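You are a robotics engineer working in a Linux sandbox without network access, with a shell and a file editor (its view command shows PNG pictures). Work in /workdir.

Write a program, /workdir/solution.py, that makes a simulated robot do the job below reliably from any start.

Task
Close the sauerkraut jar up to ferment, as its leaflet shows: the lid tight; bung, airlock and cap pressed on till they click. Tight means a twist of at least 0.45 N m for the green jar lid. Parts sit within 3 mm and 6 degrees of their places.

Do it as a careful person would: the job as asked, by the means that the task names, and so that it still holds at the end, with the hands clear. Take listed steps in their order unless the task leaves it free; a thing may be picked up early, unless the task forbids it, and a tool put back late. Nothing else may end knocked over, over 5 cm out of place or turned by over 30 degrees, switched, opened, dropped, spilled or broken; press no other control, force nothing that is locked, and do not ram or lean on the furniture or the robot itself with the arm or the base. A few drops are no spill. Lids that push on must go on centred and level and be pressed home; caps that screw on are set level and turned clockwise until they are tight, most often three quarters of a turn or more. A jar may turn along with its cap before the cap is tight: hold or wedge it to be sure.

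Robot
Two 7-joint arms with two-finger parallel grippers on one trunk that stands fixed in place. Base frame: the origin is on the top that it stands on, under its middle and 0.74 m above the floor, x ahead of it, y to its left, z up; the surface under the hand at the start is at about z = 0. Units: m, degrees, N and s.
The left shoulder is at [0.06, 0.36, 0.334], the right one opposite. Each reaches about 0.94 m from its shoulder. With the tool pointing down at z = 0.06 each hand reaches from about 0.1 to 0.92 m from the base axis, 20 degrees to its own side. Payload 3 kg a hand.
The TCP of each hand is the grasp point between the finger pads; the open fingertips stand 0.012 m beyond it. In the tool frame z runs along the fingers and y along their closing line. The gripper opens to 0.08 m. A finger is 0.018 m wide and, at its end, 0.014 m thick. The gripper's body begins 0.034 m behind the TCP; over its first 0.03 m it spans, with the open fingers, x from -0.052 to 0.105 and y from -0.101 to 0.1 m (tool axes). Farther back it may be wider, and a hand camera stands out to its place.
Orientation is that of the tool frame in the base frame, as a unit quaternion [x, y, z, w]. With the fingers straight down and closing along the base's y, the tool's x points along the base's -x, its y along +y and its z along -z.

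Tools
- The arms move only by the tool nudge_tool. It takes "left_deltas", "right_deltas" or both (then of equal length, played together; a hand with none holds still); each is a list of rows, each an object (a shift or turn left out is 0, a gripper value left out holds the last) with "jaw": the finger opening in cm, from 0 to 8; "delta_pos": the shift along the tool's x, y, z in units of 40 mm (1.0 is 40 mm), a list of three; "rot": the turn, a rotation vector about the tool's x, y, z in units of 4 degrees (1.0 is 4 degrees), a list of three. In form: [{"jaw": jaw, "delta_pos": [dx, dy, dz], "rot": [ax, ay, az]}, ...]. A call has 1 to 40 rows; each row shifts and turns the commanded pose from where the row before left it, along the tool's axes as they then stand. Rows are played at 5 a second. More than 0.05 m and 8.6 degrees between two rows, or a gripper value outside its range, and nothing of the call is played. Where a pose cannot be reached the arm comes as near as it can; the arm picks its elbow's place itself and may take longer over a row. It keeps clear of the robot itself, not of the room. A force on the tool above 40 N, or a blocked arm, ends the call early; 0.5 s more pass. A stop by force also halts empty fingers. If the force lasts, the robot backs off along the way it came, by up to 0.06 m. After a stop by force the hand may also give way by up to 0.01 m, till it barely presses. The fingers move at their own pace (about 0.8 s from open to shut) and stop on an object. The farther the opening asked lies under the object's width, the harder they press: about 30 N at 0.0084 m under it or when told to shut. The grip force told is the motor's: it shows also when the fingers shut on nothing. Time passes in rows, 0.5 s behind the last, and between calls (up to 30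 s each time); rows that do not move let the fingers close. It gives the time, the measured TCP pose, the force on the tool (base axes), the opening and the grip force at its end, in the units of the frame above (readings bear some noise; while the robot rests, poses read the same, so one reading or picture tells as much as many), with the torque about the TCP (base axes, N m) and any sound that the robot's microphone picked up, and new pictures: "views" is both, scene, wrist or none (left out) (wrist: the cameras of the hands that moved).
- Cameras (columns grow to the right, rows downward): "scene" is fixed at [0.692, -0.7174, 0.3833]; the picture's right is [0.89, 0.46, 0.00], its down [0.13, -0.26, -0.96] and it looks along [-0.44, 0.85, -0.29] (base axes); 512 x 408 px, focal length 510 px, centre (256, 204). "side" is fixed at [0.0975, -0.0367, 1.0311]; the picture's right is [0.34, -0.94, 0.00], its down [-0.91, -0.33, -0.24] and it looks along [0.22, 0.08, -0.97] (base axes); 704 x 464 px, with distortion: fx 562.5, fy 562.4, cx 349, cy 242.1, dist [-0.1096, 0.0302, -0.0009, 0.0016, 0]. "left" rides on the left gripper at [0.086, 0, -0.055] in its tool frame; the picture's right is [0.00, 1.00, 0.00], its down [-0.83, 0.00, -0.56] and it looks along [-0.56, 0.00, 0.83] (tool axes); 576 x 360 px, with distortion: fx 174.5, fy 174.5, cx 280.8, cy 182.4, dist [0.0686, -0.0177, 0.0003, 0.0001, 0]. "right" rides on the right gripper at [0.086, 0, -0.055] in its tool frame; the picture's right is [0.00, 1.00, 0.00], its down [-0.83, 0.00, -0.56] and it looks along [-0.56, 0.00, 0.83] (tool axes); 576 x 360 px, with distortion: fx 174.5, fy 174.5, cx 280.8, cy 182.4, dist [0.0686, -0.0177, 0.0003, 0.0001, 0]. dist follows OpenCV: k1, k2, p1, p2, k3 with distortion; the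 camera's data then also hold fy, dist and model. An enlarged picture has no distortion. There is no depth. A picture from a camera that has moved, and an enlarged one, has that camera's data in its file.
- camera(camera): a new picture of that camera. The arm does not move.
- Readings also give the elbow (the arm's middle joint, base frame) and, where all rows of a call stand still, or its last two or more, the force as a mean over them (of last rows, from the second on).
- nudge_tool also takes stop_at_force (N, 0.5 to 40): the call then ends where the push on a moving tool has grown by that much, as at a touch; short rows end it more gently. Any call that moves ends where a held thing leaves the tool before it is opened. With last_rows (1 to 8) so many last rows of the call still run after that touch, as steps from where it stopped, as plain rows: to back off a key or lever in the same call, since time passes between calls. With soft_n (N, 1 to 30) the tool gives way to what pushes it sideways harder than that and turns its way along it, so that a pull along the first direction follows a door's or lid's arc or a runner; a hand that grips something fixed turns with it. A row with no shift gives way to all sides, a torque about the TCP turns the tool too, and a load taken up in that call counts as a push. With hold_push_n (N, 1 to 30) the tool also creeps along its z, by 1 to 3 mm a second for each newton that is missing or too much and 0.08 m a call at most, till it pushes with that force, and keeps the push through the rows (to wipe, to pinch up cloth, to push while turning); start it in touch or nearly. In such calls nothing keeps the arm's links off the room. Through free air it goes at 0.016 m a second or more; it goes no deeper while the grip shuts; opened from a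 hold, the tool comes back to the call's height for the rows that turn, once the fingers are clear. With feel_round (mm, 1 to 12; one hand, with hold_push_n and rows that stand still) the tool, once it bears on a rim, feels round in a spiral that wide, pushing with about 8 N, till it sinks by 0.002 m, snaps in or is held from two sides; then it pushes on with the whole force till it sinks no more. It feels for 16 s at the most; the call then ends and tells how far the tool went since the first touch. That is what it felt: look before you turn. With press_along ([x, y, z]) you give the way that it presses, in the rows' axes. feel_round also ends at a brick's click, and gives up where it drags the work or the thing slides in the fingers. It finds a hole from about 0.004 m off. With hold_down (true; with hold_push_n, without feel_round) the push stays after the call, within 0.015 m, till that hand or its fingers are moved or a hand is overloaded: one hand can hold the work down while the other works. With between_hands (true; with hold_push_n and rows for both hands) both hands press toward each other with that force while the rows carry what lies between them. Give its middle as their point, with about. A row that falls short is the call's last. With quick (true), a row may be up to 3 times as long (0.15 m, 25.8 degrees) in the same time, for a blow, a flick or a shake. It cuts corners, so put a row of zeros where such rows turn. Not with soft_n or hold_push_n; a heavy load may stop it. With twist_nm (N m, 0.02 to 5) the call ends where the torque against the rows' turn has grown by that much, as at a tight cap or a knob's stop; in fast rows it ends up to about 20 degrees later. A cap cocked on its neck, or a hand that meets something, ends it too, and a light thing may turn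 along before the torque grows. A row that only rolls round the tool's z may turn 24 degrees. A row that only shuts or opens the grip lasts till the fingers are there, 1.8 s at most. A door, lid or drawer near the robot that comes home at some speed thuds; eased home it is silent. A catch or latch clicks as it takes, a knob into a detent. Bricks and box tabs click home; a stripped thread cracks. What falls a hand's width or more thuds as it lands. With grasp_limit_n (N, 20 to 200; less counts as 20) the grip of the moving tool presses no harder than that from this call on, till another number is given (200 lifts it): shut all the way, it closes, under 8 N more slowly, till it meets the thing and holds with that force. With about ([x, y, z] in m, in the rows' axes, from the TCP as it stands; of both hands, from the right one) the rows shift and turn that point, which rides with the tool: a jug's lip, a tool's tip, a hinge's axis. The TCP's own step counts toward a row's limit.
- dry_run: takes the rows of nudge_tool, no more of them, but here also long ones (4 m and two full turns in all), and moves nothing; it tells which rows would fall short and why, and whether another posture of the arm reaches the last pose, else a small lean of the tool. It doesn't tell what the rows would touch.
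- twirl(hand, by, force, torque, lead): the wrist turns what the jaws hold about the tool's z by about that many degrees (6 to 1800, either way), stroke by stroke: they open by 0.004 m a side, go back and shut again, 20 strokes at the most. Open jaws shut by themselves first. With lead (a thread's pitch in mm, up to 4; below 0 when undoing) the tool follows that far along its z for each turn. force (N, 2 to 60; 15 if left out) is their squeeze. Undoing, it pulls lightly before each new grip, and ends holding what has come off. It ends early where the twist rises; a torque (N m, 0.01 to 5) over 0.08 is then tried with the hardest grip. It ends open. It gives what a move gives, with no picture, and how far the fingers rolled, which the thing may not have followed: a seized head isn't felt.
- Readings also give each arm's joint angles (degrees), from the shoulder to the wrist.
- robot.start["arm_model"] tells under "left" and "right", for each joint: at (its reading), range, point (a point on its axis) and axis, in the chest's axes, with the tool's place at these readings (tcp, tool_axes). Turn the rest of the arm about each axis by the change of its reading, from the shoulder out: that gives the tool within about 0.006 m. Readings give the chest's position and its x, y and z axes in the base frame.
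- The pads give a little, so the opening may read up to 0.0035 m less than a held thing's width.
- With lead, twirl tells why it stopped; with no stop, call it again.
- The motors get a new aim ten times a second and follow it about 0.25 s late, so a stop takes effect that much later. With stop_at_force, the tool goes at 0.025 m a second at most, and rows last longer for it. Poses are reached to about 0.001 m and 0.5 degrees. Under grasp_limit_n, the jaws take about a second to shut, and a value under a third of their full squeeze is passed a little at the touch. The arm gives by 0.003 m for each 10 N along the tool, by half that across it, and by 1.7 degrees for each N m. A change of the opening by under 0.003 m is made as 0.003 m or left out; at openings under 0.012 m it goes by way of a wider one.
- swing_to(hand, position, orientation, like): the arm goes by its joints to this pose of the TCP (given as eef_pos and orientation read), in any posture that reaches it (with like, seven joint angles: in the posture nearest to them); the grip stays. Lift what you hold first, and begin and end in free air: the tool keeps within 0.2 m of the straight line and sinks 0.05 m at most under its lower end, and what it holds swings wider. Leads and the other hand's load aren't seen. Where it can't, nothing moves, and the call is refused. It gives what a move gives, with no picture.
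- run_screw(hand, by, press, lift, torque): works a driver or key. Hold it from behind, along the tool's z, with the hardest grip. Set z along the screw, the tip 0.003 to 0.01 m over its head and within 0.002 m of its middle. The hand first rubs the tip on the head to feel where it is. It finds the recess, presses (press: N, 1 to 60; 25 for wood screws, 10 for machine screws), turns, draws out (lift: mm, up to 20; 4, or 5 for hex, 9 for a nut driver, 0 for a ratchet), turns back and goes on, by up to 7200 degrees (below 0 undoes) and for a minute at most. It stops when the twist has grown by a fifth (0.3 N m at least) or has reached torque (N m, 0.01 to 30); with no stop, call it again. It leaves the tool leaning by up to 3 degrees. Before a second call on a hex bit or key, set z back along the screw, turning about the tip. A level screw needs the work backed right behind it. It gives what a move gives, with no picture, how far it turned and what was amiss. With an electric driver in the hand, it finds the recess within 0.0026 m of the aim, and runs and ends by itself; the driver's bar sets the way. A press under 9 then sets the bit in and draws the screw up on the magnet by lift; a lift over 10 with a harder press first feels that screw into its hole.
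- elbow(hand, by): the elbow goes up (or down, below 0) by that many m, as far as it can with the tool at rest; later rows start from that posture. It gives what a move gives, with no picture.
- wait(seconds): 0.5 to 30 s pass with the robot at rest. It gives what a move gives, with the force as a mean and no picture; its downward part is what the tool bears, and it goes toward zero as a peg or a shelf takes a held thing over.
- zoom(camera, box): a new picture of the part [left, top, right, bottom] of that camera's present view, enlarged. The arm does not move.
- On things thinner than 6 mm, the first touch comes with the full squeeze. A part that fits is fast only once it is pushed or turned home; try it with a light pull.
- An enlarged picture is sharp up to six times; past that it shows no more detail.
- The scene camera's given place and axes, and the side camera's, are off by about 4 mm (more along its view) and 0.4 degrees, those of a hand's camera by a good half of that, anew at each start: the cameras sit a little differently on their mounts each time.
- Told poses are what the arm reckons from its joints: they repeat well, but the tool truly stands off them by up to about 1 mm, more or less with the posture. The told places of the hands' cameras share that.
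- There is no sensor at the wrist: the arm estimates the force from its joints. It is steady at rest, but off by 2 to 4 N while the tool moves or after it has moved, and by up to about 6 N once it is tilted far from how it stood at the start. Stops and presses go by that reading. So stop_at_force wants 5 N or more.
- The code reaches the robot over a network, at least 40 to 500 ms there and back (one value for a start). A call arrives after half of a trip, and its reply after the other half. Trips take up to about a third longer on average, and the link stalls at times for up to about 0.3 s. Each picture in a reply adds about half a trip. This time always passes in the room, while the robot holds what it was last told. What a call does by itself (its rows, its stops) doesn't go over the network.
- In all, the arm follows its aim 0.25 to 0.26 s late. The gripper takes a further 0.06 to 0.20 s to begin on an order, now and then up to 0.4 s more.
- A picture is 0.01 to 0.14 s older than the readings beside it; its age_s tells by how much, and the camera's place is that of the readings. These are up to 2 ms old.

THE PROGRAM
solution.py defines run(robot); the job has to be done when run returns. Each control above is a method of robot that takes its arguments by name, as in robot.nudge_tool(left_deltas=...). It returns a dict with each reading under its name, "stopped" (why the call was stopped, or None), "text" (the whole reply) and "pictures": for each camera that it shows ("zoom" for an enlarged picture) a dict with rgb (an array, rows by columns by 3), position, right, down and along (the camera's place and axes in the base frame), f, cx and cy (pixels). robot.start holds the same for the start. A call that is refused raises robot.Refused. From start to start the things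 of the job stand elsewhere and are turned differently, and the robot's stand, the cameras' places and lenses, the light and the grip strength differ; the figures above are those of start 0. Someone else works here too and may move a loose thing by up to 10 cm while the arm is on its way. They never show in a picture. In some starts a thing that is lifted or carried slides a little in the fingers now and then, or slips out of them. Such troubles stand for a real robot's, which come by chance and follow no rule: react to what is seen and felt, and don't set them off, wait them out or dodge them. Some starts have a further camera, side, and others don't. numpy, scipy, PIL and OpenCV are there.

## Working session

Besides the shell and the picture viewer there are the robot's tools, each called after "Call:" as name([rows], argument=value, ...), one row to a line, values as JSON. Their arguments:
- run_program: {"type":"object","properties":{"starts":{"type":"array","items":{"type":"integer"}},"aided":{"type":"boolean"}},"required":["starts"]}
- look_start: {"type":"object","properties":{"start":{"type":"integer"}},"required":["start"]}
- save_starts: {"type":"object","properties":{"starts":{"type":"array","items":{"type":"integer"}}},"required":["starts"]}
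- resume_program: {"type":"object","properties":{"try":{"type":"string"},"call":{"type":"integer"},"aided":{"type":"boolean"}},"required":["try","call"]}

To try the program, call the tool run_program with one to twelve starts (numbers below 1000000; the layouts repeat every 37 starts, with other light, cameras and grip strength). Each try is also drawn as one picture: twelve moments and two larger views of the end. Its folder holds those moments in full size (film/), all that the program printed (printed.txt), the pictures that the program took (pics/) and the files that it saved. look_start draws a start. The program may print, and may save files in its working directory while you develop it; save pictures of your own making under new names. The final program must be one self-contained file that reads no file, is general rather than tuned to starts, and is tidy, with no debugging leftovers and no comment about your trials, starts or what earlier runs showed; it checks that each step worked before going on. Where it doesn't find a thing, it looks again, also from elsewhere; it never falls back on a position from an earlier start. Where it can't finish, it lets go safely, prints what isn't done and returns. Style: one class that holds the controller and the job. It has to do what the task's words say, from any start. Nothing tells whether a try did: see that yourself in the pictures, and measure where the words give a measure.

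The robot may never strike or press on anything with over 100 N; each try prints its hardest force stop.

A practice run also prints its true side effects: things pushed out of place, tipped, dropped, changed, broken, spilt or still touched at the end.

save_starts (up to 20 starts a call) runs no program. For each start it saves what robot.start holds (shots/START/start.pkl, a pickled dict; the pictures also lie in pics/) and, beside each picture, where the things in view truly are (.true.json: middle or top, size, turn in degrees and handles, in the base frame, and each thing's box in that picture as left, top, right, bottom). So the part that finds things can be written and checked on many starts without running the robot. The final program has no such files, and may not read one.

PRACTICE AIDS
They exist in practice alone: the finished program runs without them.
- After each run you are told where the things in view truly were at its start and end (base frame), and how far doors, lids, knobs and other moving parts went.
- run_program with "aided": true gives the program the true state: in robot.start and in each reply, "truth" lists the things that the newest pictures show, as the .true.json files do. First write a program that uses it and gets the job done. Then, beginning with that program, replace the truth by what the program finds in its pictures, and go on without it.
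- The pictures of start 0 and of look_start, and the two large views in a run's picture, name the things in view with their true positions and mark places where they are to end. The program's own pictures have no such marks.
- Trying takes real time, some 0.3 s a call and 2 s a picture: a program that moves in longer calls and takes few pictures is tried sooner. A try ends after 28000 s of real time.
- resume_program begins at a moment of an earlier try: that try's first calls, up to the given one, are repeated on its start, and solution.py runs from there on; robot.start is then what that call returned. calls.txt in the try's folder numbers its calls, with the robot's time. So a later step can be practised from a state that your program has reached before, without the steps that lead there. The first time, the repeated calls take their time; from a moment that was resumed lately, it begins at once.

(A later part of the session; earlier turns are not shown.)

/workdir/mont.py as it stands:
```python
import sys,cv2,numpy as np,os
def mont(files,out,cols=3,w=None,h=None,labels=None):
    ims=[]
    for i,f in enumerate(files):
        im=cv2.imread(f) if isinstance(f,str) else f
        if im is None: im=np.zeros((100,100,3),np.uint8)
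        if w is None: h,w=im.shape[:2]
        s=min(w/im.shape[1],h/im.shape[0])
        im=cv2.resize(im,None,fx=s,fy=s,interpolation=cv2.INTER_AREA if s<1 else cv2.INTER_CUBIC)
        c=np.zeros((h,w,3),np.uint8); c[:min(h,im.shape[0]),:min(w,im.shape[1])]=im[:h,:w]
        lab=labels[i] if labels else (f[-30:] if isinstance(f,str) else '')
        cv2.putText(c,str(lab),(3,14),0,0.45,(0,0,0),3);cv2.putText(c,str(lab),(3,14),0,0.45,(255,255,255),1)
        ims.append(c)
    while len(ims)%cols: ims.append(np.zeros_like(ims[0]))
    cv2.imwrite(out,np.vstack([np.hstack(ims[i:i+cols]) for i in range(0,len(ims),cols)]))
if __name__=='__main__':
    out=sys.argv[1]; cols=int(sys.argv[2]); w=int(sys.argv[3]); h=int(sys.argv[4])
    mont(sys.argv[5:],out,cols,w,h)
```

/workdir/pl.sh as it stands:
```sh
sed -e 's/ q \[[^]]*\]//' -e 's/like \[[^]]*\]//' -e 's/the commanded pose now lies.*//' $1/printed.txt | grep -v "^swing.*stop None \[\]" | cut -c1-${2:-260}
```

Call:
resume_program(try="009_start15", call=76, aided=true)

```text
start 15: the program ran to its end; ended at 248 s after 78 calls; force stops 0; side effects: kraut lid is still touched; picture: runs/010_start15/film.png
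truly, at the start (base frame, m): sauerkraut jar middle [0.347, 0.014, 0.059], turned 92.0 degrees; cabbage guard middle [0.255, 0.278, 0.027], turned 151.0 degrees; stoneware weight middle [0.305, 0.163, 0.024], turned -90.0 degrees; jar seal middle [0.46, 0.302, 0.015], turned 85.0 degrees; airlock bell middle [0.306, -0.098, 0.018], turned -109.0 degrees; green jar lid middle [0.43, 0.165, 0.028], turned -90.0 degrees; rubber bung middle [0.375, -0.195, 0.022], turned 24.0 degrees; airlock body middle [0.427, -0.078, 0.018], turned -151.0 degrees; airlock cap middle [0.291, -0.218, 0.016], turned -12.0 degrees; fermenting jar leaflet middle [0.625, 0.052, 0.133], turned -90.0 degrees; airlock board middle [0.363, -0.213, 0.017], turned -77.0 degrees; jar parts board middle [0.37, 0.225, 0.005], turned -90.0 degrees
truly, at the end (base frame, m): sauerkraut jar middle [0.348, 0.015, 0.059], turned 89.0 degrees; cabbage guard middle [0.349, 0.017, 0.097], turned 148.0 degrees; stoneware weight middle [0.348, 0.017, 0.098], turned -93.0 degrees; jar seal middle [0.348, 0.016, 0.12], turned 82.0 degrees; airlock bell middle [0.306, -0.098, 0.018], turned -109.0 degrees; green jar lid middle [0.348, 0.015, 0.131], turned -52.0 degrees; rubber bung middle [0.375, -0.195, 0.022], turned 24.0 degrees; airlock body middle [0.427, -0.078, 0.018], turned -151.0 degrees; airlock cap middle [0.291, -0.218, 0.016], turned -12.0 degrees; jar parts board middle [0.37, 0.225, 0.005], turned -90.0 degrees; airlock board middle [0.363, -0.213, 0.017], turned -77.0 degrees; fermenting jar leaflet middle [0.625, 0.052, 0.133], turned -90.0 degrees
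9.0, 45.2, 142.5, -12.3, 31.7, -16.8] stop None []
   TRUTH {'name': 'green jar lid', 'centre': [0.348, 0.015, 0.13], 'yaw': -123.0, 'tilt': 0, 'foot_top_z': [0.111, 0.148]}
   TRUTH {'name': 'sauerkraut jar', 'centre': [0.348, 0.015, 0.059], 'yaw': 89.0, 'tilt': 0, 'foot_top_z': [0.0, 0.118]}
turn right t=231.6 pos [0.3481, 0.0153, 0.1454] err None F [-2.7, 0.2, 9.9] T [-0.16, 0.01, 0.06] open 0.0469 38.0 q [9.6, 8.6, 41.7, 142.5, -10.9, 31.5, 6.3] stop None []
   TRUTH {'name': 'green jar lid', 'centre': [0.348, 0.015, 0.13], 'yaw': -147.0, 'tilt': 0, 'foot_top_z': [0.111, 0.148]}
   TRUTH {'name': 'sauerkraut jar', 'centre': [0.348, 0.015, 0.059], 'yaw': 89.0, 'tilt': 0, 'foot_top_z': [0.0, 0.118]}
turn right t=234.1 pos [0.3482, 0.0152, 0.1451] err None F [0.9, -1.5, 10.7] T [-0.05, 0.13, 0.01] open 0.0469 38.5 q [13.0, 8.2, 38.4, 142.6, -9.8, 31.3, 29.8] stop None []
   TRUTH {'name': 'green jar lid', 'centre': [0.348, 0.015, 0.129], 'yaw': -172.0, 'tilt': 0, 'foot_top_z': [0.111, 0.148]}
   TRUTH {'name': 'sauerkraut jar', 'centre': [0.348, 0.015, 0.059], 'yaw': 89.0, 'tilt': 0, 'foot_top_z': [0.0, 0.118]}
turn right t=236.6 pos [0.3484, 0.0149, 0.1449] err None F [2.5, -1.7, 9.5] T [-0.2, 0.22, 0.08] open 0.0469 38.0 q [16.1, 7.9, 35.4, 142.7, -8.9, 31.1, 52.8] stop None []
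   TRUTH {'name': 'green jar lid', 'centre': [0.348, 0.015, 0.129], 'yaw': 165.0, 'tilt': 0, 'foot_top_z': [0.11, 0.147]}
   TRUTH {'name': 'sauerkraut jar', 'centre': [0.348, 0.015, 0.059], 'yaw': 89.0, 'tilt': 0, 'foot_top_z': [0.0, 0.118]}
turn right t=239.1 pos [0.3484, 0.0147, 0.1446] err None F [-0.8, -0.3, 9.1] T [-0.29, -0.05, 0.09] open 0.0469 37.8 q [19.1, 7.6, 32.4, 142.7, -8.1, 31.0, 76.2] stop None []
   TRUTH {'name': 'green jar lid', 'centre': [0.348, 0.015, 0.129], 'yaw': 141.0, 'tilt': 0, 'foot_top_z': [0.11, 0.147]}
   TRUTH {'name': 'sauerkraut jar', 'centre': [0.348, 0.015, 0.059], 'yaw': 89.0, 'tilt': 0, 'foot_top_z': [0.0, 0.118]}
jaw right t=241.2 pos [0.3484, 0.0147, 0.1446] err None F [-1.4, 0.7, -0.4] T [-0.21, -0.1, 0.04] open 0.0649 0.0 q [19.2, 7.6, 32.4, 142.7, -8.1, 31.0, 76.2] stop None []
go right t=246.2 pos [0.348, 0.0152, 0.1469] err [-0.4  0.5  2.3] F [-2.2, -2.2, 17.0] T [-0.16, 0.09, -0.12] open 0.0643 0.1 q [-4.6, 11.2, 55.3, 142.2, -17.3, 32.5, -84.6] stop None []
jaw right t=248.1 pos [0.3481, 0.0151, 0.1469] err None F [-2.1, -4.3, 18.2] T [-0.11, 0.13, -0.19] open 0.0469 37.7 q [-4.7, 11.2, 55.4, 142.2, -17.3, 32.5, -85.1] stop None []
```

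```bash
cd /workdir; sh pl.sh runs/010* | sed -e "s/'name': //; s/'centre': //" | cut -c1-170 | head -80; cd runs/010*; python3 ../../mont.py ../../m.png 3 576 358 side?.png
```

```text
go right t=133.5 pos [0.3613, -0.0254, 0.1592] err [ 0.3 -0.9 -0.8] F [-1.7, 1.1, 0.0] T [-0.2, 0.0, 0.07] open 0.0 27.6 stop None []
go right t=137.5 pos [0.3614, -0.0232, 0.1362] err [ 0.4  1.3 11.2] F [-0.3, -0.8, 1.6] T [0.08, -0.01, 0.1] open 0.0 27.1 stop stopped in row 16 (right hand): the force 
   TRUTH {'jar seal', [0.347, 0.015, 0.12], 'yaw': 85.0, 'tilt': 4, 'foot_top_z': [0.11, 0.13]}
go right t=139.0 pos [0.3606, -0.025, 0.1596] err [-0.4 -0.5 -0.4] F [0.4, -1.3, -0.9] T [0.06, -0.07, -0.12] open 0.0 26.8 stop None []
   TRUTH {'jar seal', [0.347, 0.015, 0.12], 'yaw': 85.0, 'tilt': 4, 'foot_top_z': [0.11, 0.13]}
go right t=141.4 pos [0.3328, 0.0523, 0.1603] err [-0.2 -0.2  0.3] F [0.4, 0.2, -1.3] T [-0.02, -0.07, -0.03] open 0.0 27.4 stop None []
go right t=144.7 pos [0.3332, 0.0527, 0.1407] err [ 0.2  0.2 15.7] F [0.1, 0.3, 1.0] T [-0.11, -0.05, 0.0] open 0.0 27.4 stop stopped in row 12 (right hand): the force on
   TRUTH {'jar seal', [0.347, 0.014, 0.12], 'yaw': 85.0, 'tilt': 3, 'foot_top_z': [0.111, 0.129]}
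go right t=146.2 pos [0.3327, 0.0516, 0.1598] err [-0.3 -0.9 -0.2] F [0.5, -0.8, -1.5] T [0.12, 0.0, -0.14] open 0.0 26.9 stop None []
   TRUTH {'jar seal', [0.347, 0.014, 0.12], 'yaw': 85.0, 'tilt': 3, 'foot_top_z': [0.111, 0.129]}
go right t=148.3 pos [0.3471, 0.0145, 0.2199] err [ 0.1  0.5 -0.1] F [-0.1, 0.7, -0.1] T [-0.14, 0.1, -0.12] open 0.0 26.9 stop None []
go right t=157.3 pos [0.4305, 0.1656, 0.0751] err [0.5 0.6 0.1] F [0.4, -0.6, -0.4] T [0.04, -0.09, 0.03] open 0.07 0.1 stop None []
go right t=159.3 pos [0.4301, 0.1642, 0.0444] err [ 0.1 -0.8 -0.6] F [-0.2, -1.1, 0.5] T [0.05, 0.03, 0.27] open 0.07 0.0 stop None []
jaw right t=161.2 pos [0.4299, 0.1647, 0.0447] err None F [0.0, 0.6, 1.0] T [-0.11, -0.08, 0.04] open 0.0466 37.8 stop None []
go right t=162.9 pos [0.43, 0.1657, 0.1954] err [0.  0.7 0.4] F [0.7, -0.4, -2.6] T [0.0, 0.01, -0.1] open 0.0466 38.0 stop None []
go right t=166.8 pos [0.3466, 0.0149, 0.1605] err [-0.4  0.9  0.5] F [-1.5, 0.4, -1.0] T [-0.03, -0.21, -0.03] open 0.0466 37.7 stop None []
go right t=169.1 pos [0.3469, 0.0138, 0.1479] err [-0.1 -0.2 17.9] F [-0.9, 0.9, -0.8] T [-0.14, -0.05, 0.11] open 0.0462 35.3 stop stopped in row 8 (right hand): the for
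   TRUTH {'green jar lid', [0.347, 0.014, 0.131], 'yaw': -44.0, 'tilt': 0, 'foot_top_z': [0.113, 0.15]}
turn right t=171.6 pos [0.3467, 0.0146, 0.1478] err None F [-5.5, -3.1, 11.6] T [-0.06, 0.08, 0.1] open 0.0462 35.1 stop None []
   TRUTH {'green jar lid', [0.346, 0.015, 0.131], 'yaw': -68.0, 'tilt': 0, 'foot_top_z': [0.112, 0.149]}
   TRUTH {'sauerkraut jar', [0.346, 0.015, 0.059], 'yaw': 91.0, 'tilt': 0, 'foot_top_z': [0.0, 0.118]}
turn right t=174.1 pos [0.3467, 0.0146, 0.1475] err None F [-5.6, -3.1, 9.3] T [0.01, -0.05, 0.17] open 0.0462 35.7 stop None []
   TRUTH {'green jar lid', [0.346, 0.015, 0.13], 'yaw': -92.0, 'tilt': 0, 'foot_top_z': [0.112, 0.149]}
   TRUTH {'sauerkraut jar', [0.346, 0.015, 0.059], 'yaw': 91.0, 'tilt': 0, 'foot_top_z': [0.0, 0.118]}
turn right t=176.6 pos [0.3465, 0.0147, 0.147] err None F [-5.2, -2.7, 10.5] T [-0.06, -0.16, -0.04] open 0.0462 35.8 stop None []
   TRUTH {'green jar lid', [0.346, 0.015, 0.13], 'yaw': -115.0, 'tilt': 0, 'foot_top_z': [0.112, 0.149]}
   TRUTH {'sauerkraut jar', [0.346, 0.015, 0.059], 'yaw': 91.0, 'tilt': 0, 'foot_top_z': [0.0, 0.118]}
turn right t=179.1 pos [0.3465, 0.0147, 0.1466] err None F [-3.7, -3.1, 9.0] T [0.14, -0.01, 0.1] open 0.0462 35.8 stop None []
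   TRUTH {'green jar lid', [0.346, 0.015, 0.13], 'yaw': -139.0, 'tilt': 0, 'foot_top_z': [0.111, 0.148]}
   TRUTH {'sauerkraut jar', [0.346, 0.015, 0.059], 'yaw': 91.0, 'tilt': 0, 'foot_top_z': [0.0, 0.118]}
turn right t=181.6 pos [0.3466, 0.0148, 0.1464] err None F [-4.2, -1.1, 8.2] T [-0.07, 0.02, 0.02] open 0.0462 35.0 stop None []
   TRUTH {'green jar lid', [0.346, 0.015, 0.129], 'yaw': -163.0, 'tilt': 0, 'foot_top_z': [0.111, 0.148]}
   TRUTH {'sauerkraut jar', [0.346, 0.015, 0.059], 'yaw': 91.0, 'tilt': 0, 'foot_top_z': [0.0, 0.118]}
turn right t=184.1 pos [0.3468, 0.0152, 0.146] err None F [-3.8, 0.0, 11.2] T [-0.17, 0.06, 0.15] open 0.0462 35.6 stop None []
   TRUTH {'green jar lid', [0.347, 0.015, 0.129], 'yaw': 172.0, 'tilt': 0, 'foot_top_z': [0.111, 0.148]}
   TRUTH {'sauerkraut jar', [0.347, 0.015, 0.059], 'yaw': 90.0, 'tilt': 0, 'foot_top_z': [0.0, 0.118]}
turn right t=186.5 pos [0.3474, 0.0147, 0.1458] err None F [0.4, -1.3, 7.9] T [-0.08, 0.27, 0.14] open 0.0462 35.4 stop None []
   TRUTH {'green jar lid', [0.347, 0.015, 0.129], 'yaw': 148.0, 'tilt': 0, 'foot_top_z': [0.11, 0.147]}
   TRUTH {'sauerkraut jar', [0.347, 0.015, 0.059], 'yaw': 89.0, 'tilt': 0, 'foot_top_z': [0.0, 0.118]}
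jaw right t=189.0 pos [0.3474, 0.0147, 0.1458] err None F [1.1, -1.5, -2.3] T [0.22, 0.01, 0.09] open 0.0649 0.1 stop None []
go right t=194.1 pos [0.3471, 0.0154, 0.1468] err [-0.3  0.7  1. ] F [-0.9, -2.7, 14.1] T [0.04, 0.05, -0.28] open 0.0649 0.1 stop None []
jaw right t=196.0 pos [0.347, 0.0155, 0.1469] err None F [-0.8, -3.2, 14.8] T [0.0, 0.15, -0.21] open 0.0466 37.9 stop None []
turn right t=198.0 pos [0.3473, 0.0158, 0.1466] err None F [-0.9, 0.2, 11.7] T [-0.32, 0.05, 0.12] open 0.0466 38.1 stop None []
   TRUTH {'green jar lid', [0.348, 0.015, 0.131], 'yaw': -74.0, 'tilt': 0, 'foot_top_z': [0.112, 0.149]}
   TRUTH {'sauerkraut jar', [0.348, 0.015, 0.059], 'yaw': 89.0, 'tilt': 0, 'foot_top_z': [0.0, 0.118]}
turn right t=200.5 pos [0.3475, 0.0161, 0.1462] err None F [1.2, 2.0, 10.1] T [-0.11, 0.19, 0.02] open 0.0466 38.3 stop None []
   TRUTH {'green jar lid', [0.348, 0.015, 0.13], 'yaw': -98.0, 'tilt': 0, 'foot_top_z': [0.112, 0.149]}
   TRUTH {'sauerkraut jar', [0.348, 0.015, 0.059], 'yaw': 89.0, 'tilt': 0, 'foot_top_z': [0.0, 0.118]}
turn right t=202.9 pos [0.3479, 0.0161, 0.1459] err None F [0.0, 1.9, 10.5] T [-0.21, -0.06, 0.1] open 0.0466 37.7 stop None []
   TRUTH {'green jar lid', [0.348, 0.015, 0.13], 'yaw': -122.0, 'tilt': 0, 'foot_top_z': [0.111, 0.149]}
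   TRUTH {'sauerkraut jar', [0.348, 0.015, 0.059], 'yaw': 89.0, 'tilt': 0, 'foot_top_z': [0.0, 0.118]}
turn right t=205.4 pos [0.3483, 0.0156, 0.1454] err None F [2.1, 1.9, 10.0] T [-0.28, -0.02, 0.01] open 0.0466 38.4 stop None []
   TRUTH {'green jar lid', [0.348, 0.015, 0.13], 'yaw': -146.0, 'tilt': 0, 'foot_top_z': [0.111, 0.148]}
   TRUTH {'sauerkraut jar', [0.348, 0.015, 0.059], 'yaw': 89.0, 'tilt': 0, 'foot_top_z': [0.0, 0.118]}
turn right t=207.9 pos [0.3485, 0.0153, 0.1451] err None F [2.5, 3.3, 7.3] T [-0.26, -0.09, 0.18] open 0.0466 38.1 stop None []
   TRUTH {'green jar lid', [0.348, 0.015, 0.129], 'yaw': -170.0, 'tilt': 0, 'foot_top_z': [0.111, 0.148]}
   TRUTH {'sauerkraut jar', [0.348, 0.015, 0.059], 'yaw': 89.0, 'tilt': 0, 'foot_top_z': [0.0, 0.118]}
turn right t=210.4 pos [0.3487, 0.0148, 0.145] err None F [0.1, -0.7, 11.4] T [-0.43, -0.15, 0.07] open 0.0466 38.2 stop None []
   TRUTH {'green jar lid', [0.348, 0.015, 0.129], 'yaw': 166.0, 'tilt': 0, 'foot_top_z': [0.11, 0.148]}
   TRUTH {'sauerkraut jar', [0.348, 0.015, 0.059], 'yaw': 89.0, 'tilt': 0, 'foot_top_z': [0.0, 0.118]}
turn right t=212.9 pos [0.3487, 0.0144, 0.1446] err None F [0.8, -2.8, 10.9] T [-0.04, -0.06, 0.17] open 0.0466 37.7 stop None []
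   TRUTH {'green jar lid', [0.348, 0.015, 0.129], 'yaw': 142.0, 'tilt': 0, 'foot_top_z': [0.11, 0.147]}
   TRUTH {'sauerkraut jar', [0.348, 0.015, 0.059], 'yaw': 89.0, 'tilt': 0, 'foot_top_z': [0.0, 0.118]}
jaw right t=215.2 pos [0.3486, 0.0145, 0.1446] err None F [-0.1, -0.7, -1.0] T [0.16, -0.04, 0.12] open 0.0646 0.0 stop None []
go right t=220.2 pos [0.3477, 0.0156, 0.1467] err [-0.9  1.1  2.1] F [-3.5, -4.1, 22.7] T [-0.29, 0.03, -0.06] open 0.0643 0.0 stop None []
jaw right t=222.1 pos [0.3475, 0.0154, 0.1467] err None F [-3.0, -3.4, 21.1] T [-0.35, 0.25, -0.15] open 0.0469 38.2 stop None []
turn right t=224.1 pos [0.3476, 0.0155, 0.1464] err None F [-2.0, -0.3, 9.2] T [-0.02, -0.03, 0.02] open 0.0469 37.9 stop None []
   TRUTH {'green jar lid', [0.348, 0.015, 0.131], 'yaw': -75.0, 'tilt': 0, 'foot_top_z': [0.112, 0.149]}
   TRUTH {'sauerkraut jar', [0.348, 0.015, 0.059], 'yaw': 89.0, 'tilt': 0, 'foot_top_z': [0.0, 0.118]}
turn right t=226.6 pos [0.3476, 0.0153, 0.1463] err None F [-1.6, -1.8, 11.2] T [-0.14, 0.11, -0.07] open 0.0469 37.7 stop None []
   TRUTH {'green jar lid', [0.348, 0.015, 0.13], 'yaw': -100.0, 'tilt': 0, 'foot_top_z': [0.112, 0.149]}
   TRUTH {'sauerkraut jar', [0.348, 0.015, 0.059], 'yaw': 89.0, 'tilt': 0, 'foot_top_z': [0.0, 0.118]}
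turn right t=229.1 pos [0.3478, 0.0153, 0.146] err None F [-2.5, -1.0, 12.3] T [-0.03, 0.02, 0.1] open 0.0469 38.1 stop None []
   TRUTH {'green jar lid', [0.348, 0.015, 0.13], 'yaw': -123.0, 'tilt': 0, 'foot_top_z': [0.111, 0.148]}
   TRUTH {'sauerkraut jar', [0.348, 0.015, 0.059], 'yaw': 89.0, 'tilt': 0, 'foot_top_z': [0.0, 0.118]}
turn right t=231.6 pos [0.3481, 0.0153, 0.1454] err None F [-2.7, 0.2, 9.9] T [-0.16, 0.01, 0.06] open 0.0469 38.0 stop None []
   TRUTH {'green jar lid', [0.348, 0.015, 0.13], 'yaw': -147.0, 'tilt': 0, 'foot_top_z': [0.111, 0.148]}
   TRUTH {'sauerkraut jar', [0.348, 0.015, 0.059], 'yaw': 89.0, 'tilt': 0, 'foot_top_z': [0.0, 0.118]}
turn right t=234.1 pos [0.3482, 0.0152, 0.1451] err None F [0.9, -1.5, 10.7] T [-0.05, 0.13, 0.01] open 0.0469 38.5 stop None []
   TRUTH {'green jar lid', [0.348, 0.015, 0.129], 'yaw': -172.0, 'tilt': 0, 'foot_top_z': [0.111, 0.148]}
```

View /workdir/m.png

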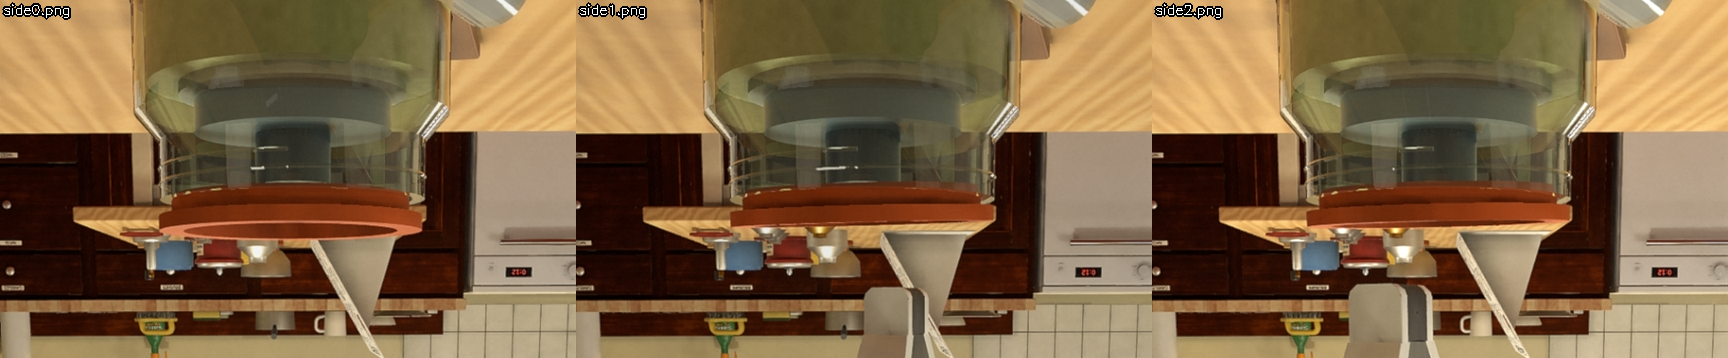

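```bash
cd /workdir && ls && ls dev runs && cat dev/lib0.py dev/kin0.py
```

```text
dev
m.png
mont.py
pics
pl.sh
runs
shots
solution.py
start0
t1.py
t2.py
t3.py
t4.py
t5.py
dev:
e1.py
e2.py
e3.py
e4.py
e5.py
kin0.py
lib0.py

runs:
003_start0
004_start0
005_start0
006_start15
007_start15
008_start15
009_start15
010_start15
import numpy as np, cv2, pickle, json
from scipy.spatial.transform import Rotation as Rot
def unit(v):
    v=np.asarray(v,float); return v/np.linalg.norm(v)
def Rz(a): return Rot.from_euler('z',a,degrees=True).as_matrix()
def Ry(a): return Rot.from_euler('y',a,degrees=True).as_matrix()
def Rx(a): return Rot.from_euler('x',a,degrees=True).as_matrix()
DOWN=np.diag([-1.,1,-1])
CAM=np.array([0.086,0,-0.055])
class B:
    def __init__(s,robot):
        s.r=robot; s.last=robot.start; s.n=0; s.truth={}
        s.upd(robot.start)
    def upd(s,r):
        if 'left_eef_pos' in r: s.last=r
        for t in r.get('truth',[]) or []: s.truth[t['name']]=t
        return r
    def pose(s,h):
        return np.array(s.last[h+'_eef_pos']),Rot.from_quat(s.last[h+'_orientation']).as_matrix()
    def rows(s,h,p,R,step=0.04,ang=8,jaw=None):
        p0,R0=s.pose(h)
        if R is None: R=R0
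        d=np.array(p)-p0; rv=Rot.from_matrix(R0.T@R).as_rotvec()
        n=int(max(np.linalg.norm(d)/step,np.degrees(np.linalg.norm(rv))/ang,0))+1
        rows=[];Rc=R0
        for i in range(n):
            rows.append({'delta_pos':[float(x) for x in Rc.T@(d/n)/0.04],'rot':[float(x) for x in np.degrees(rv/n)/4]})
            if jaw is not None: rows[-1]['jaw']=jaw*100
            Rc=Rc@Rot.from_rotvec(rv/n).as_matrix()
        return rows
    def go(s,h,p,R=None,step=0.04,ang=8,jaw=None,rest=0,**kw):
        rows=s.rows(h,p,R,step,ang,jaw)+[{'delta_pos':[0,0,0]}]*rest
        while rows:
            r=s.upd(s.r.nudge_tool(**{h+'_deltas':rows[:40]},**kw)); rows=rows[40:]
            if r['stopped']: break
        s.show(h,'go',p)
        return r
    def show(s,h,tag='',p=None):
        r=s.last
        print(tag,h,'t=%.1f'%r['clock'],'pos',r[h+'_eef_pos'],'err',None if p is None else np.round((np.array(r[h+'_eef_pos'])-p)*1000,1),'F',r[h+'_ft_force'],'T',r[h+'_torque'],'open',r[h+'_opening'],r[h+'_grip_force'],'q',r[h+'_joint angles'],'stop',r['stopped'],s.extra(r))
    def extra(s,r):
        return [l for l in r['text'].split('\n') if not l.startswith(('left_','right_','chest','clock','left joints','right joints','truth'))]
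    def jaw(s,h,w,**kw):
        r=s.upd(s.r.nudge_tool(**{h+'_deltas':[{'jaw':w*100}]},**kw)); s.show(h,'jaw'); return r
    def campose(s,h):
        p,R=s.pose(h)
        ax=np.array([[0,1,0],[-0.8275,0,-0.5615],[-0.5615,0,0.8275]])
        return p+R@CAM, ax@R.T
    def zoom(s,h,target,rad,name):
        c,A=s.campose(h); q=A@(np.array(target)-c)
        K={'f':174.5,'cx':280.8,'cy':182.4}; f=K['f']
        u=K['cx']+f*q[0]/q[2]; v=K['cy']+f*q[1]/q[2]
        H,W=360,576
        hh=max(f*rad/q[2]*np.linalg.norm(q)/q[2],H/12); ww=hh*W/H
        u=np.clip(u,ww,W-ww); v=np.clip(v,hh,H-hh)
        z=s.upd(s.r.zoom(camera=h,box=[int(u-ww),int(v-hh),int(u+ww),int(v+hh)]))
        pic=dict(z['pictures']['zoom']); pic['tool']=s.pose(h); pic['truth']=dict(s.truth)
        pickle.dump(pic,open(name+'.pkl','wb')); cv2.imwrite(name+'.png',pic['rgb'][:,:,::-1])
        return pic
    def aim(s,target,dist,az,el,off=0):
        """tool pose whose camera looks at target from elevation el, heading az; off: degrees the target lies above picture centre"""
        R=Rz(az)@Ry(-(90-el-34.2+off))@DOWN
        d=Rz(az)@np.array([np.cos(np.radians(el)),0,-np.sin(np.radians(el))])
        return np.array(target)-d*dist-R@CAM,R
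SIGN={'left':np.array([-1,1,-1,-1,-1,-1,-1.]),'right':np.array([1,1,1,-1,1,-1,1.])}
ZERO=np.array([0,0,0,0,0,180,0.])
SH={'left':np.array([0.06,0.36,0.334]),'right':np.array([0.06,-0.36,0.334])}
RANGE=np.array([[-164.0, 164.0], [-99.0, 99.0], [-164.0, 164.0], [6.0, 174.0], [-164.0, 164.0], [-33.0, 179.0], [-209.0, 119.0]])
DH=[(0,0,0),(0,0,-1),(0,0.316,1),(0.0825,0,1),(-0.0825,0.384,-1),(0,0,1),(0.088,0,1)]
def fk(h,j):
    q=np.radians(np.atleast_2d(j)*SIGN[h]+ZERO); n=len(q)
    x,y,z=[np.tile(e,(n,1)) for e in np.eye(3)]; p=np.tile(SH[h],(n,1)); P=[];Rs=[]
    for i,(a,d,al) in enumerate(DH):
        p=p+a*x
        if al: y,z=al*z,-al*y
        p=p+d*z
        c,s=np.cos(q[:,i:i+1]),np.sin(q[:,i:i+1])
        x,y=c*x+s*y,c*y-s*x
        P.append(p);Rs.append(np.stack([x,y,z],-1))
    P.append(p+0.207*z);Rs.append(np.stack([-x,-y,z],-1))
    return np.stack(P,1),np.stack(Rs,1)
def ik(h,p,R,j7):
    """p (n,3), R (n,3,3), j7 (n,) -> (n,4,7), nan when none"""
    q7=np.radians(j7*SIGN[h][6])[:,None]
    x7,y7,z7=-R[...,0],-R[...,1],R[...,2]
    x6=np.cos(q7)*x7-np.sin(q7)*y7; z6=np.sin(q7)*x7+np.cos(q7)*y7; y6=-z7
    v=SH[h]-(p-0.207*z7-0.088*x6)
    L1,L2=np.hypot(0.316,0.0825),np.hypot(0.384,0.0825)
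    with np.errstate(invalid='ignore'):
        q4=np.arccos((L1**2+L2**2-(v*v).sum(1))/(2*L1*L2))-np.pi-np.arctan2(0.0825,0.316)-np.arctan2(0.0825,0.384)
        c4,s4=np.cos(q4),np.sin(q4)
        vx=0.0825-0.0825*c4-0.316*s4; vz=-0.384+0.0825*s4-0.316*c4
        a,b=(v*x6).sum(1),(v*y6).sum(1)
        out=[]
        for sg in(1,-1):
            q6=(np.arctan2(a,b)+sg*np.arccos(vz/np.hypot(a,b))+0.5)%(2*np.pi)-0.5
            c6,s6=np.cos(q6)[:,None],np.sin(q6)[:,None]
            z5=s6*x6+c6*y6; x5=c6*x6-s6*y6
            x4=(v-vz[:,None]*z5)/vx[:,None]; y4=z5; z4=np.cross(x4,y4)
            q5=np.arctan2(-(x5*z4).sum(1),(x5*x4).sum(1))
            x3=c4[:,None]*x4-s4[:,None]*y4; z3=s4[:,None]*x4+c4[:,None]*y4; y3=-z4
            for s2 in(1,-1):
                q2=s2*np.arccos(np.clip(z3[:,2],-1,1)); q1=np.arctan2(s2*z3[:,1],s2*z3[:,0]); q3=np.arctan2(s2*y3[:,2],-s2*x3[:,2])
                out.append(np.stack([q1,q2,q3,q4,q5,q6,q7[:,0]],1))
    return (np.degrees(np.stack(out,1))-ZERO)*SIGN[h]
def best(h,p,R,near=None):
    j7=np.arange(-205,118,2.); n=len(j7)
    J=ik(h,np.tile(p,(n,1)),np.tile(R,(n,1,1)),j7).reshape(-1,7)
    m=np.minimum(J-RANGE[:,0],RANGE[:,1]-J)
    ok=(m>2).all(1)
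    if not ok.any(): return None
    J=J[ok];m=m[ok]
    ref=np.array([0,-10,0,130,0,60,0.]) if near is None else near
    c=(20/m).sum(1)+(((J-ref)/60)[:,:6]**2).sum(1)
    return J[np.argmin(c)]
def swing(s,h,p,R,like=None):
    like=best(h,np.array(p),R) if like is None else like
    if like is None: print('no ik',h,p); return
    j0=np.array(s.last[h+'_joint angles']); t0=s.last['clock']
    try: s.upd(s.r.swing_to(hand=h,position=[float(x) for x in p],orientation=[float(x) for x in Rot.from_matrix(R).as_quat()],like=[float(x) for x in like]))
    except s.r.Refused as e: print('REFUSED',e,np.round(like)); return
    s.show(h,'swing dt=%.1f dq=%.0f like %s'%(s.last['clock']-t0,abs(like-j0).max(),np.round(like)),np.array(p)); return True
B.swing=swing
```

```bash
cd /workdir && cat dev/e5.py && cat pl.sh && cat mont.py && cat t1.py
```

```text
def run(robot):
    b=B(robot)
    b.upd(robot.camera(camera='side')); b.upd(robot.camera(camera='scene'))
    T=lambda n:np.array(b.truth[n]['centre'])
    def tr(*ns):
        b.upd(robot.camera(camera='side'))
        for n in ns: print('   TRUTH',{k:v for k,v in b.truth[n].items() if k not in('box','size')})
    h='right'
    jar=T('sauerkraut jar')*[1,1,0]
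    def snap(h,pt,rad,name,other=None):
        z=b.zoom(h,pt,rad,name)
    Rg=Rz(20)@DOWN
    b.swing('left',*b.aim(jar+[0,0,0.12],0.38,-90,5,off=15))
    snap('left',jar+[0,0,0.11],0.03,'side0')
    o=Rg[:,1]*0.041
    for i,s in enumerate((-1,1)):
        b.go(h,jar+s*o+[0,0,0.16],Rg,jaw=0)
        b.go(h,jar+s*o+[0,0,0.125],Rg,step=0.002,stop_at_force=12); tr('jar seal')
        b.go(h,jar+s*o+[0,0,0.16],Rg,jaw=0); snap('left',jar+[0,0,0.11],0.03,'side%d'%(i+1)); tr('jar seal')
    b.go(h,jar+[0,0,0.22],Rg)
    b.swing('left',[0.3,0.7,0.4],Rz(50)@DOWN)
    c=T('green jar lid'); g=np.array([c[0],c[1],0.009+0.036]); Rg=Rz(100)@DOWN
    b.swing(h,g*[1,1,0]+[0,0,0.2],Rg)
    b.go(h,g+[0,0,0.03],Rg,jaw=0.07); b.go(h,g,Rg,stop_at_force=10); b.jaw(h,0); b.go(h,g+[0,0,0.15],Rg)
    Rg=Rz(150)@DOWN
    b.swing(h,jar+[0,0,0.19],Rg)
    b.go(h,jar+[0,0,0.16],Rg); b.go(h,jar+[0,0,0.13],Rg,step=0.002,stop_at_force=6); tr('green jar lid')
    for k in range(3):
        for i in range(7):
            r=b.upd(robot.nudge_tool(right_deltas=[{'rot':[0,0,1.5]}]*4+[{}]*2,hold_push_n=10,twist_nm=0.8)); b.show(h,'turn'); tr('green jar lid','sauerkraut jar')
            if r['stopped']: return
        b.jaw(h,0.065); p,R=b.pose(h); b.go(h,p,Rg); b.jaw(h,0)
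sed -e 's/ q \[[^]]*\]//' -e 's/like \[[^]]*\]//' -e 's/the commanded pose now lies.*//' $1/printed.txt | grep -v "^swing.*stop None \[\]" | cut -c1-${2:-260}
import sys,cv2,numpy as np,os
def mont(files,out,cols=3,w=None,h=None,labels=None):
    ims=[]
    for i,f in enumerate(files):
        im=cv2.imread(f) if isinstance(f,str) else f
        if im is None: im=np.zeros((100,100,3),np.uint8)
        if w is None: h,w=im.shape[:2]
        s=min(w/im.shape[1],h/im.shape[0])
        im=cv2.resize(im,None,fx=s,fy=s,interpolation=cv2.INTER_AREA if s<1 else cv2.INTER_CUBIC)
        c=np.zeros((h,w,3),np.uint8); c[:min(h,im.shape[0]),:min(w,im.shape[1])]=im[:h,:w]
        lab=labels[i] if labels else (f[-30:] if isinstance(f,str) else '')
        cv2.putText(c,str(lab),(3,14),0,0.45,(0,0,0),3);cv2.putText(c,str(lab),(3,14),0,0.45,(255,255,255),1)
        ims.append(c)
    while len(ims)%cols: ims.append(np.zeros_like(ims[0]))
    cv2.imwrite(out,np.vstack([np.hstack(ims[i:i+cols]) for i in range(0,len(ims),cols)]))
if __name__=='__main__':
    out=sys.argv[1]; cols=int(sys.argv[2]); w=int(sys.argv[3]); h=int(sys.argv[4])
    mont(sys.argv[5:],out,cols,w,h)
import json,glob,pickle,numpy as np
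names=['sauerkraut jar','cabbage guard','stoneware weight','jar seal','green jar lid','rubber bung','airlock body','airlock bell','airlock cap','fermenting jar leaflet']
print(names)
for s in range(37):
    T={}
    for f in glob.glob(f'shots/{s}/pics/*.true.json'):
        for th in json.load(open(f))['things']: T[th['name']]=th
    st=pickle.load(open(f'shots/{s}/start.pkl','rb'))
    print(s,' | '.join('%3d %4d %2d t%d'%(T[n]['centre'][0]*1000,T[n]['centre'][1]*1000,T[n]['centre'][2]*1000,T[n]['tilt']) if n in T else 'none' for n in names), len(st['pictures']), np.round(st['arm_model']['left']['point'][0],3), st['chest position'])
```

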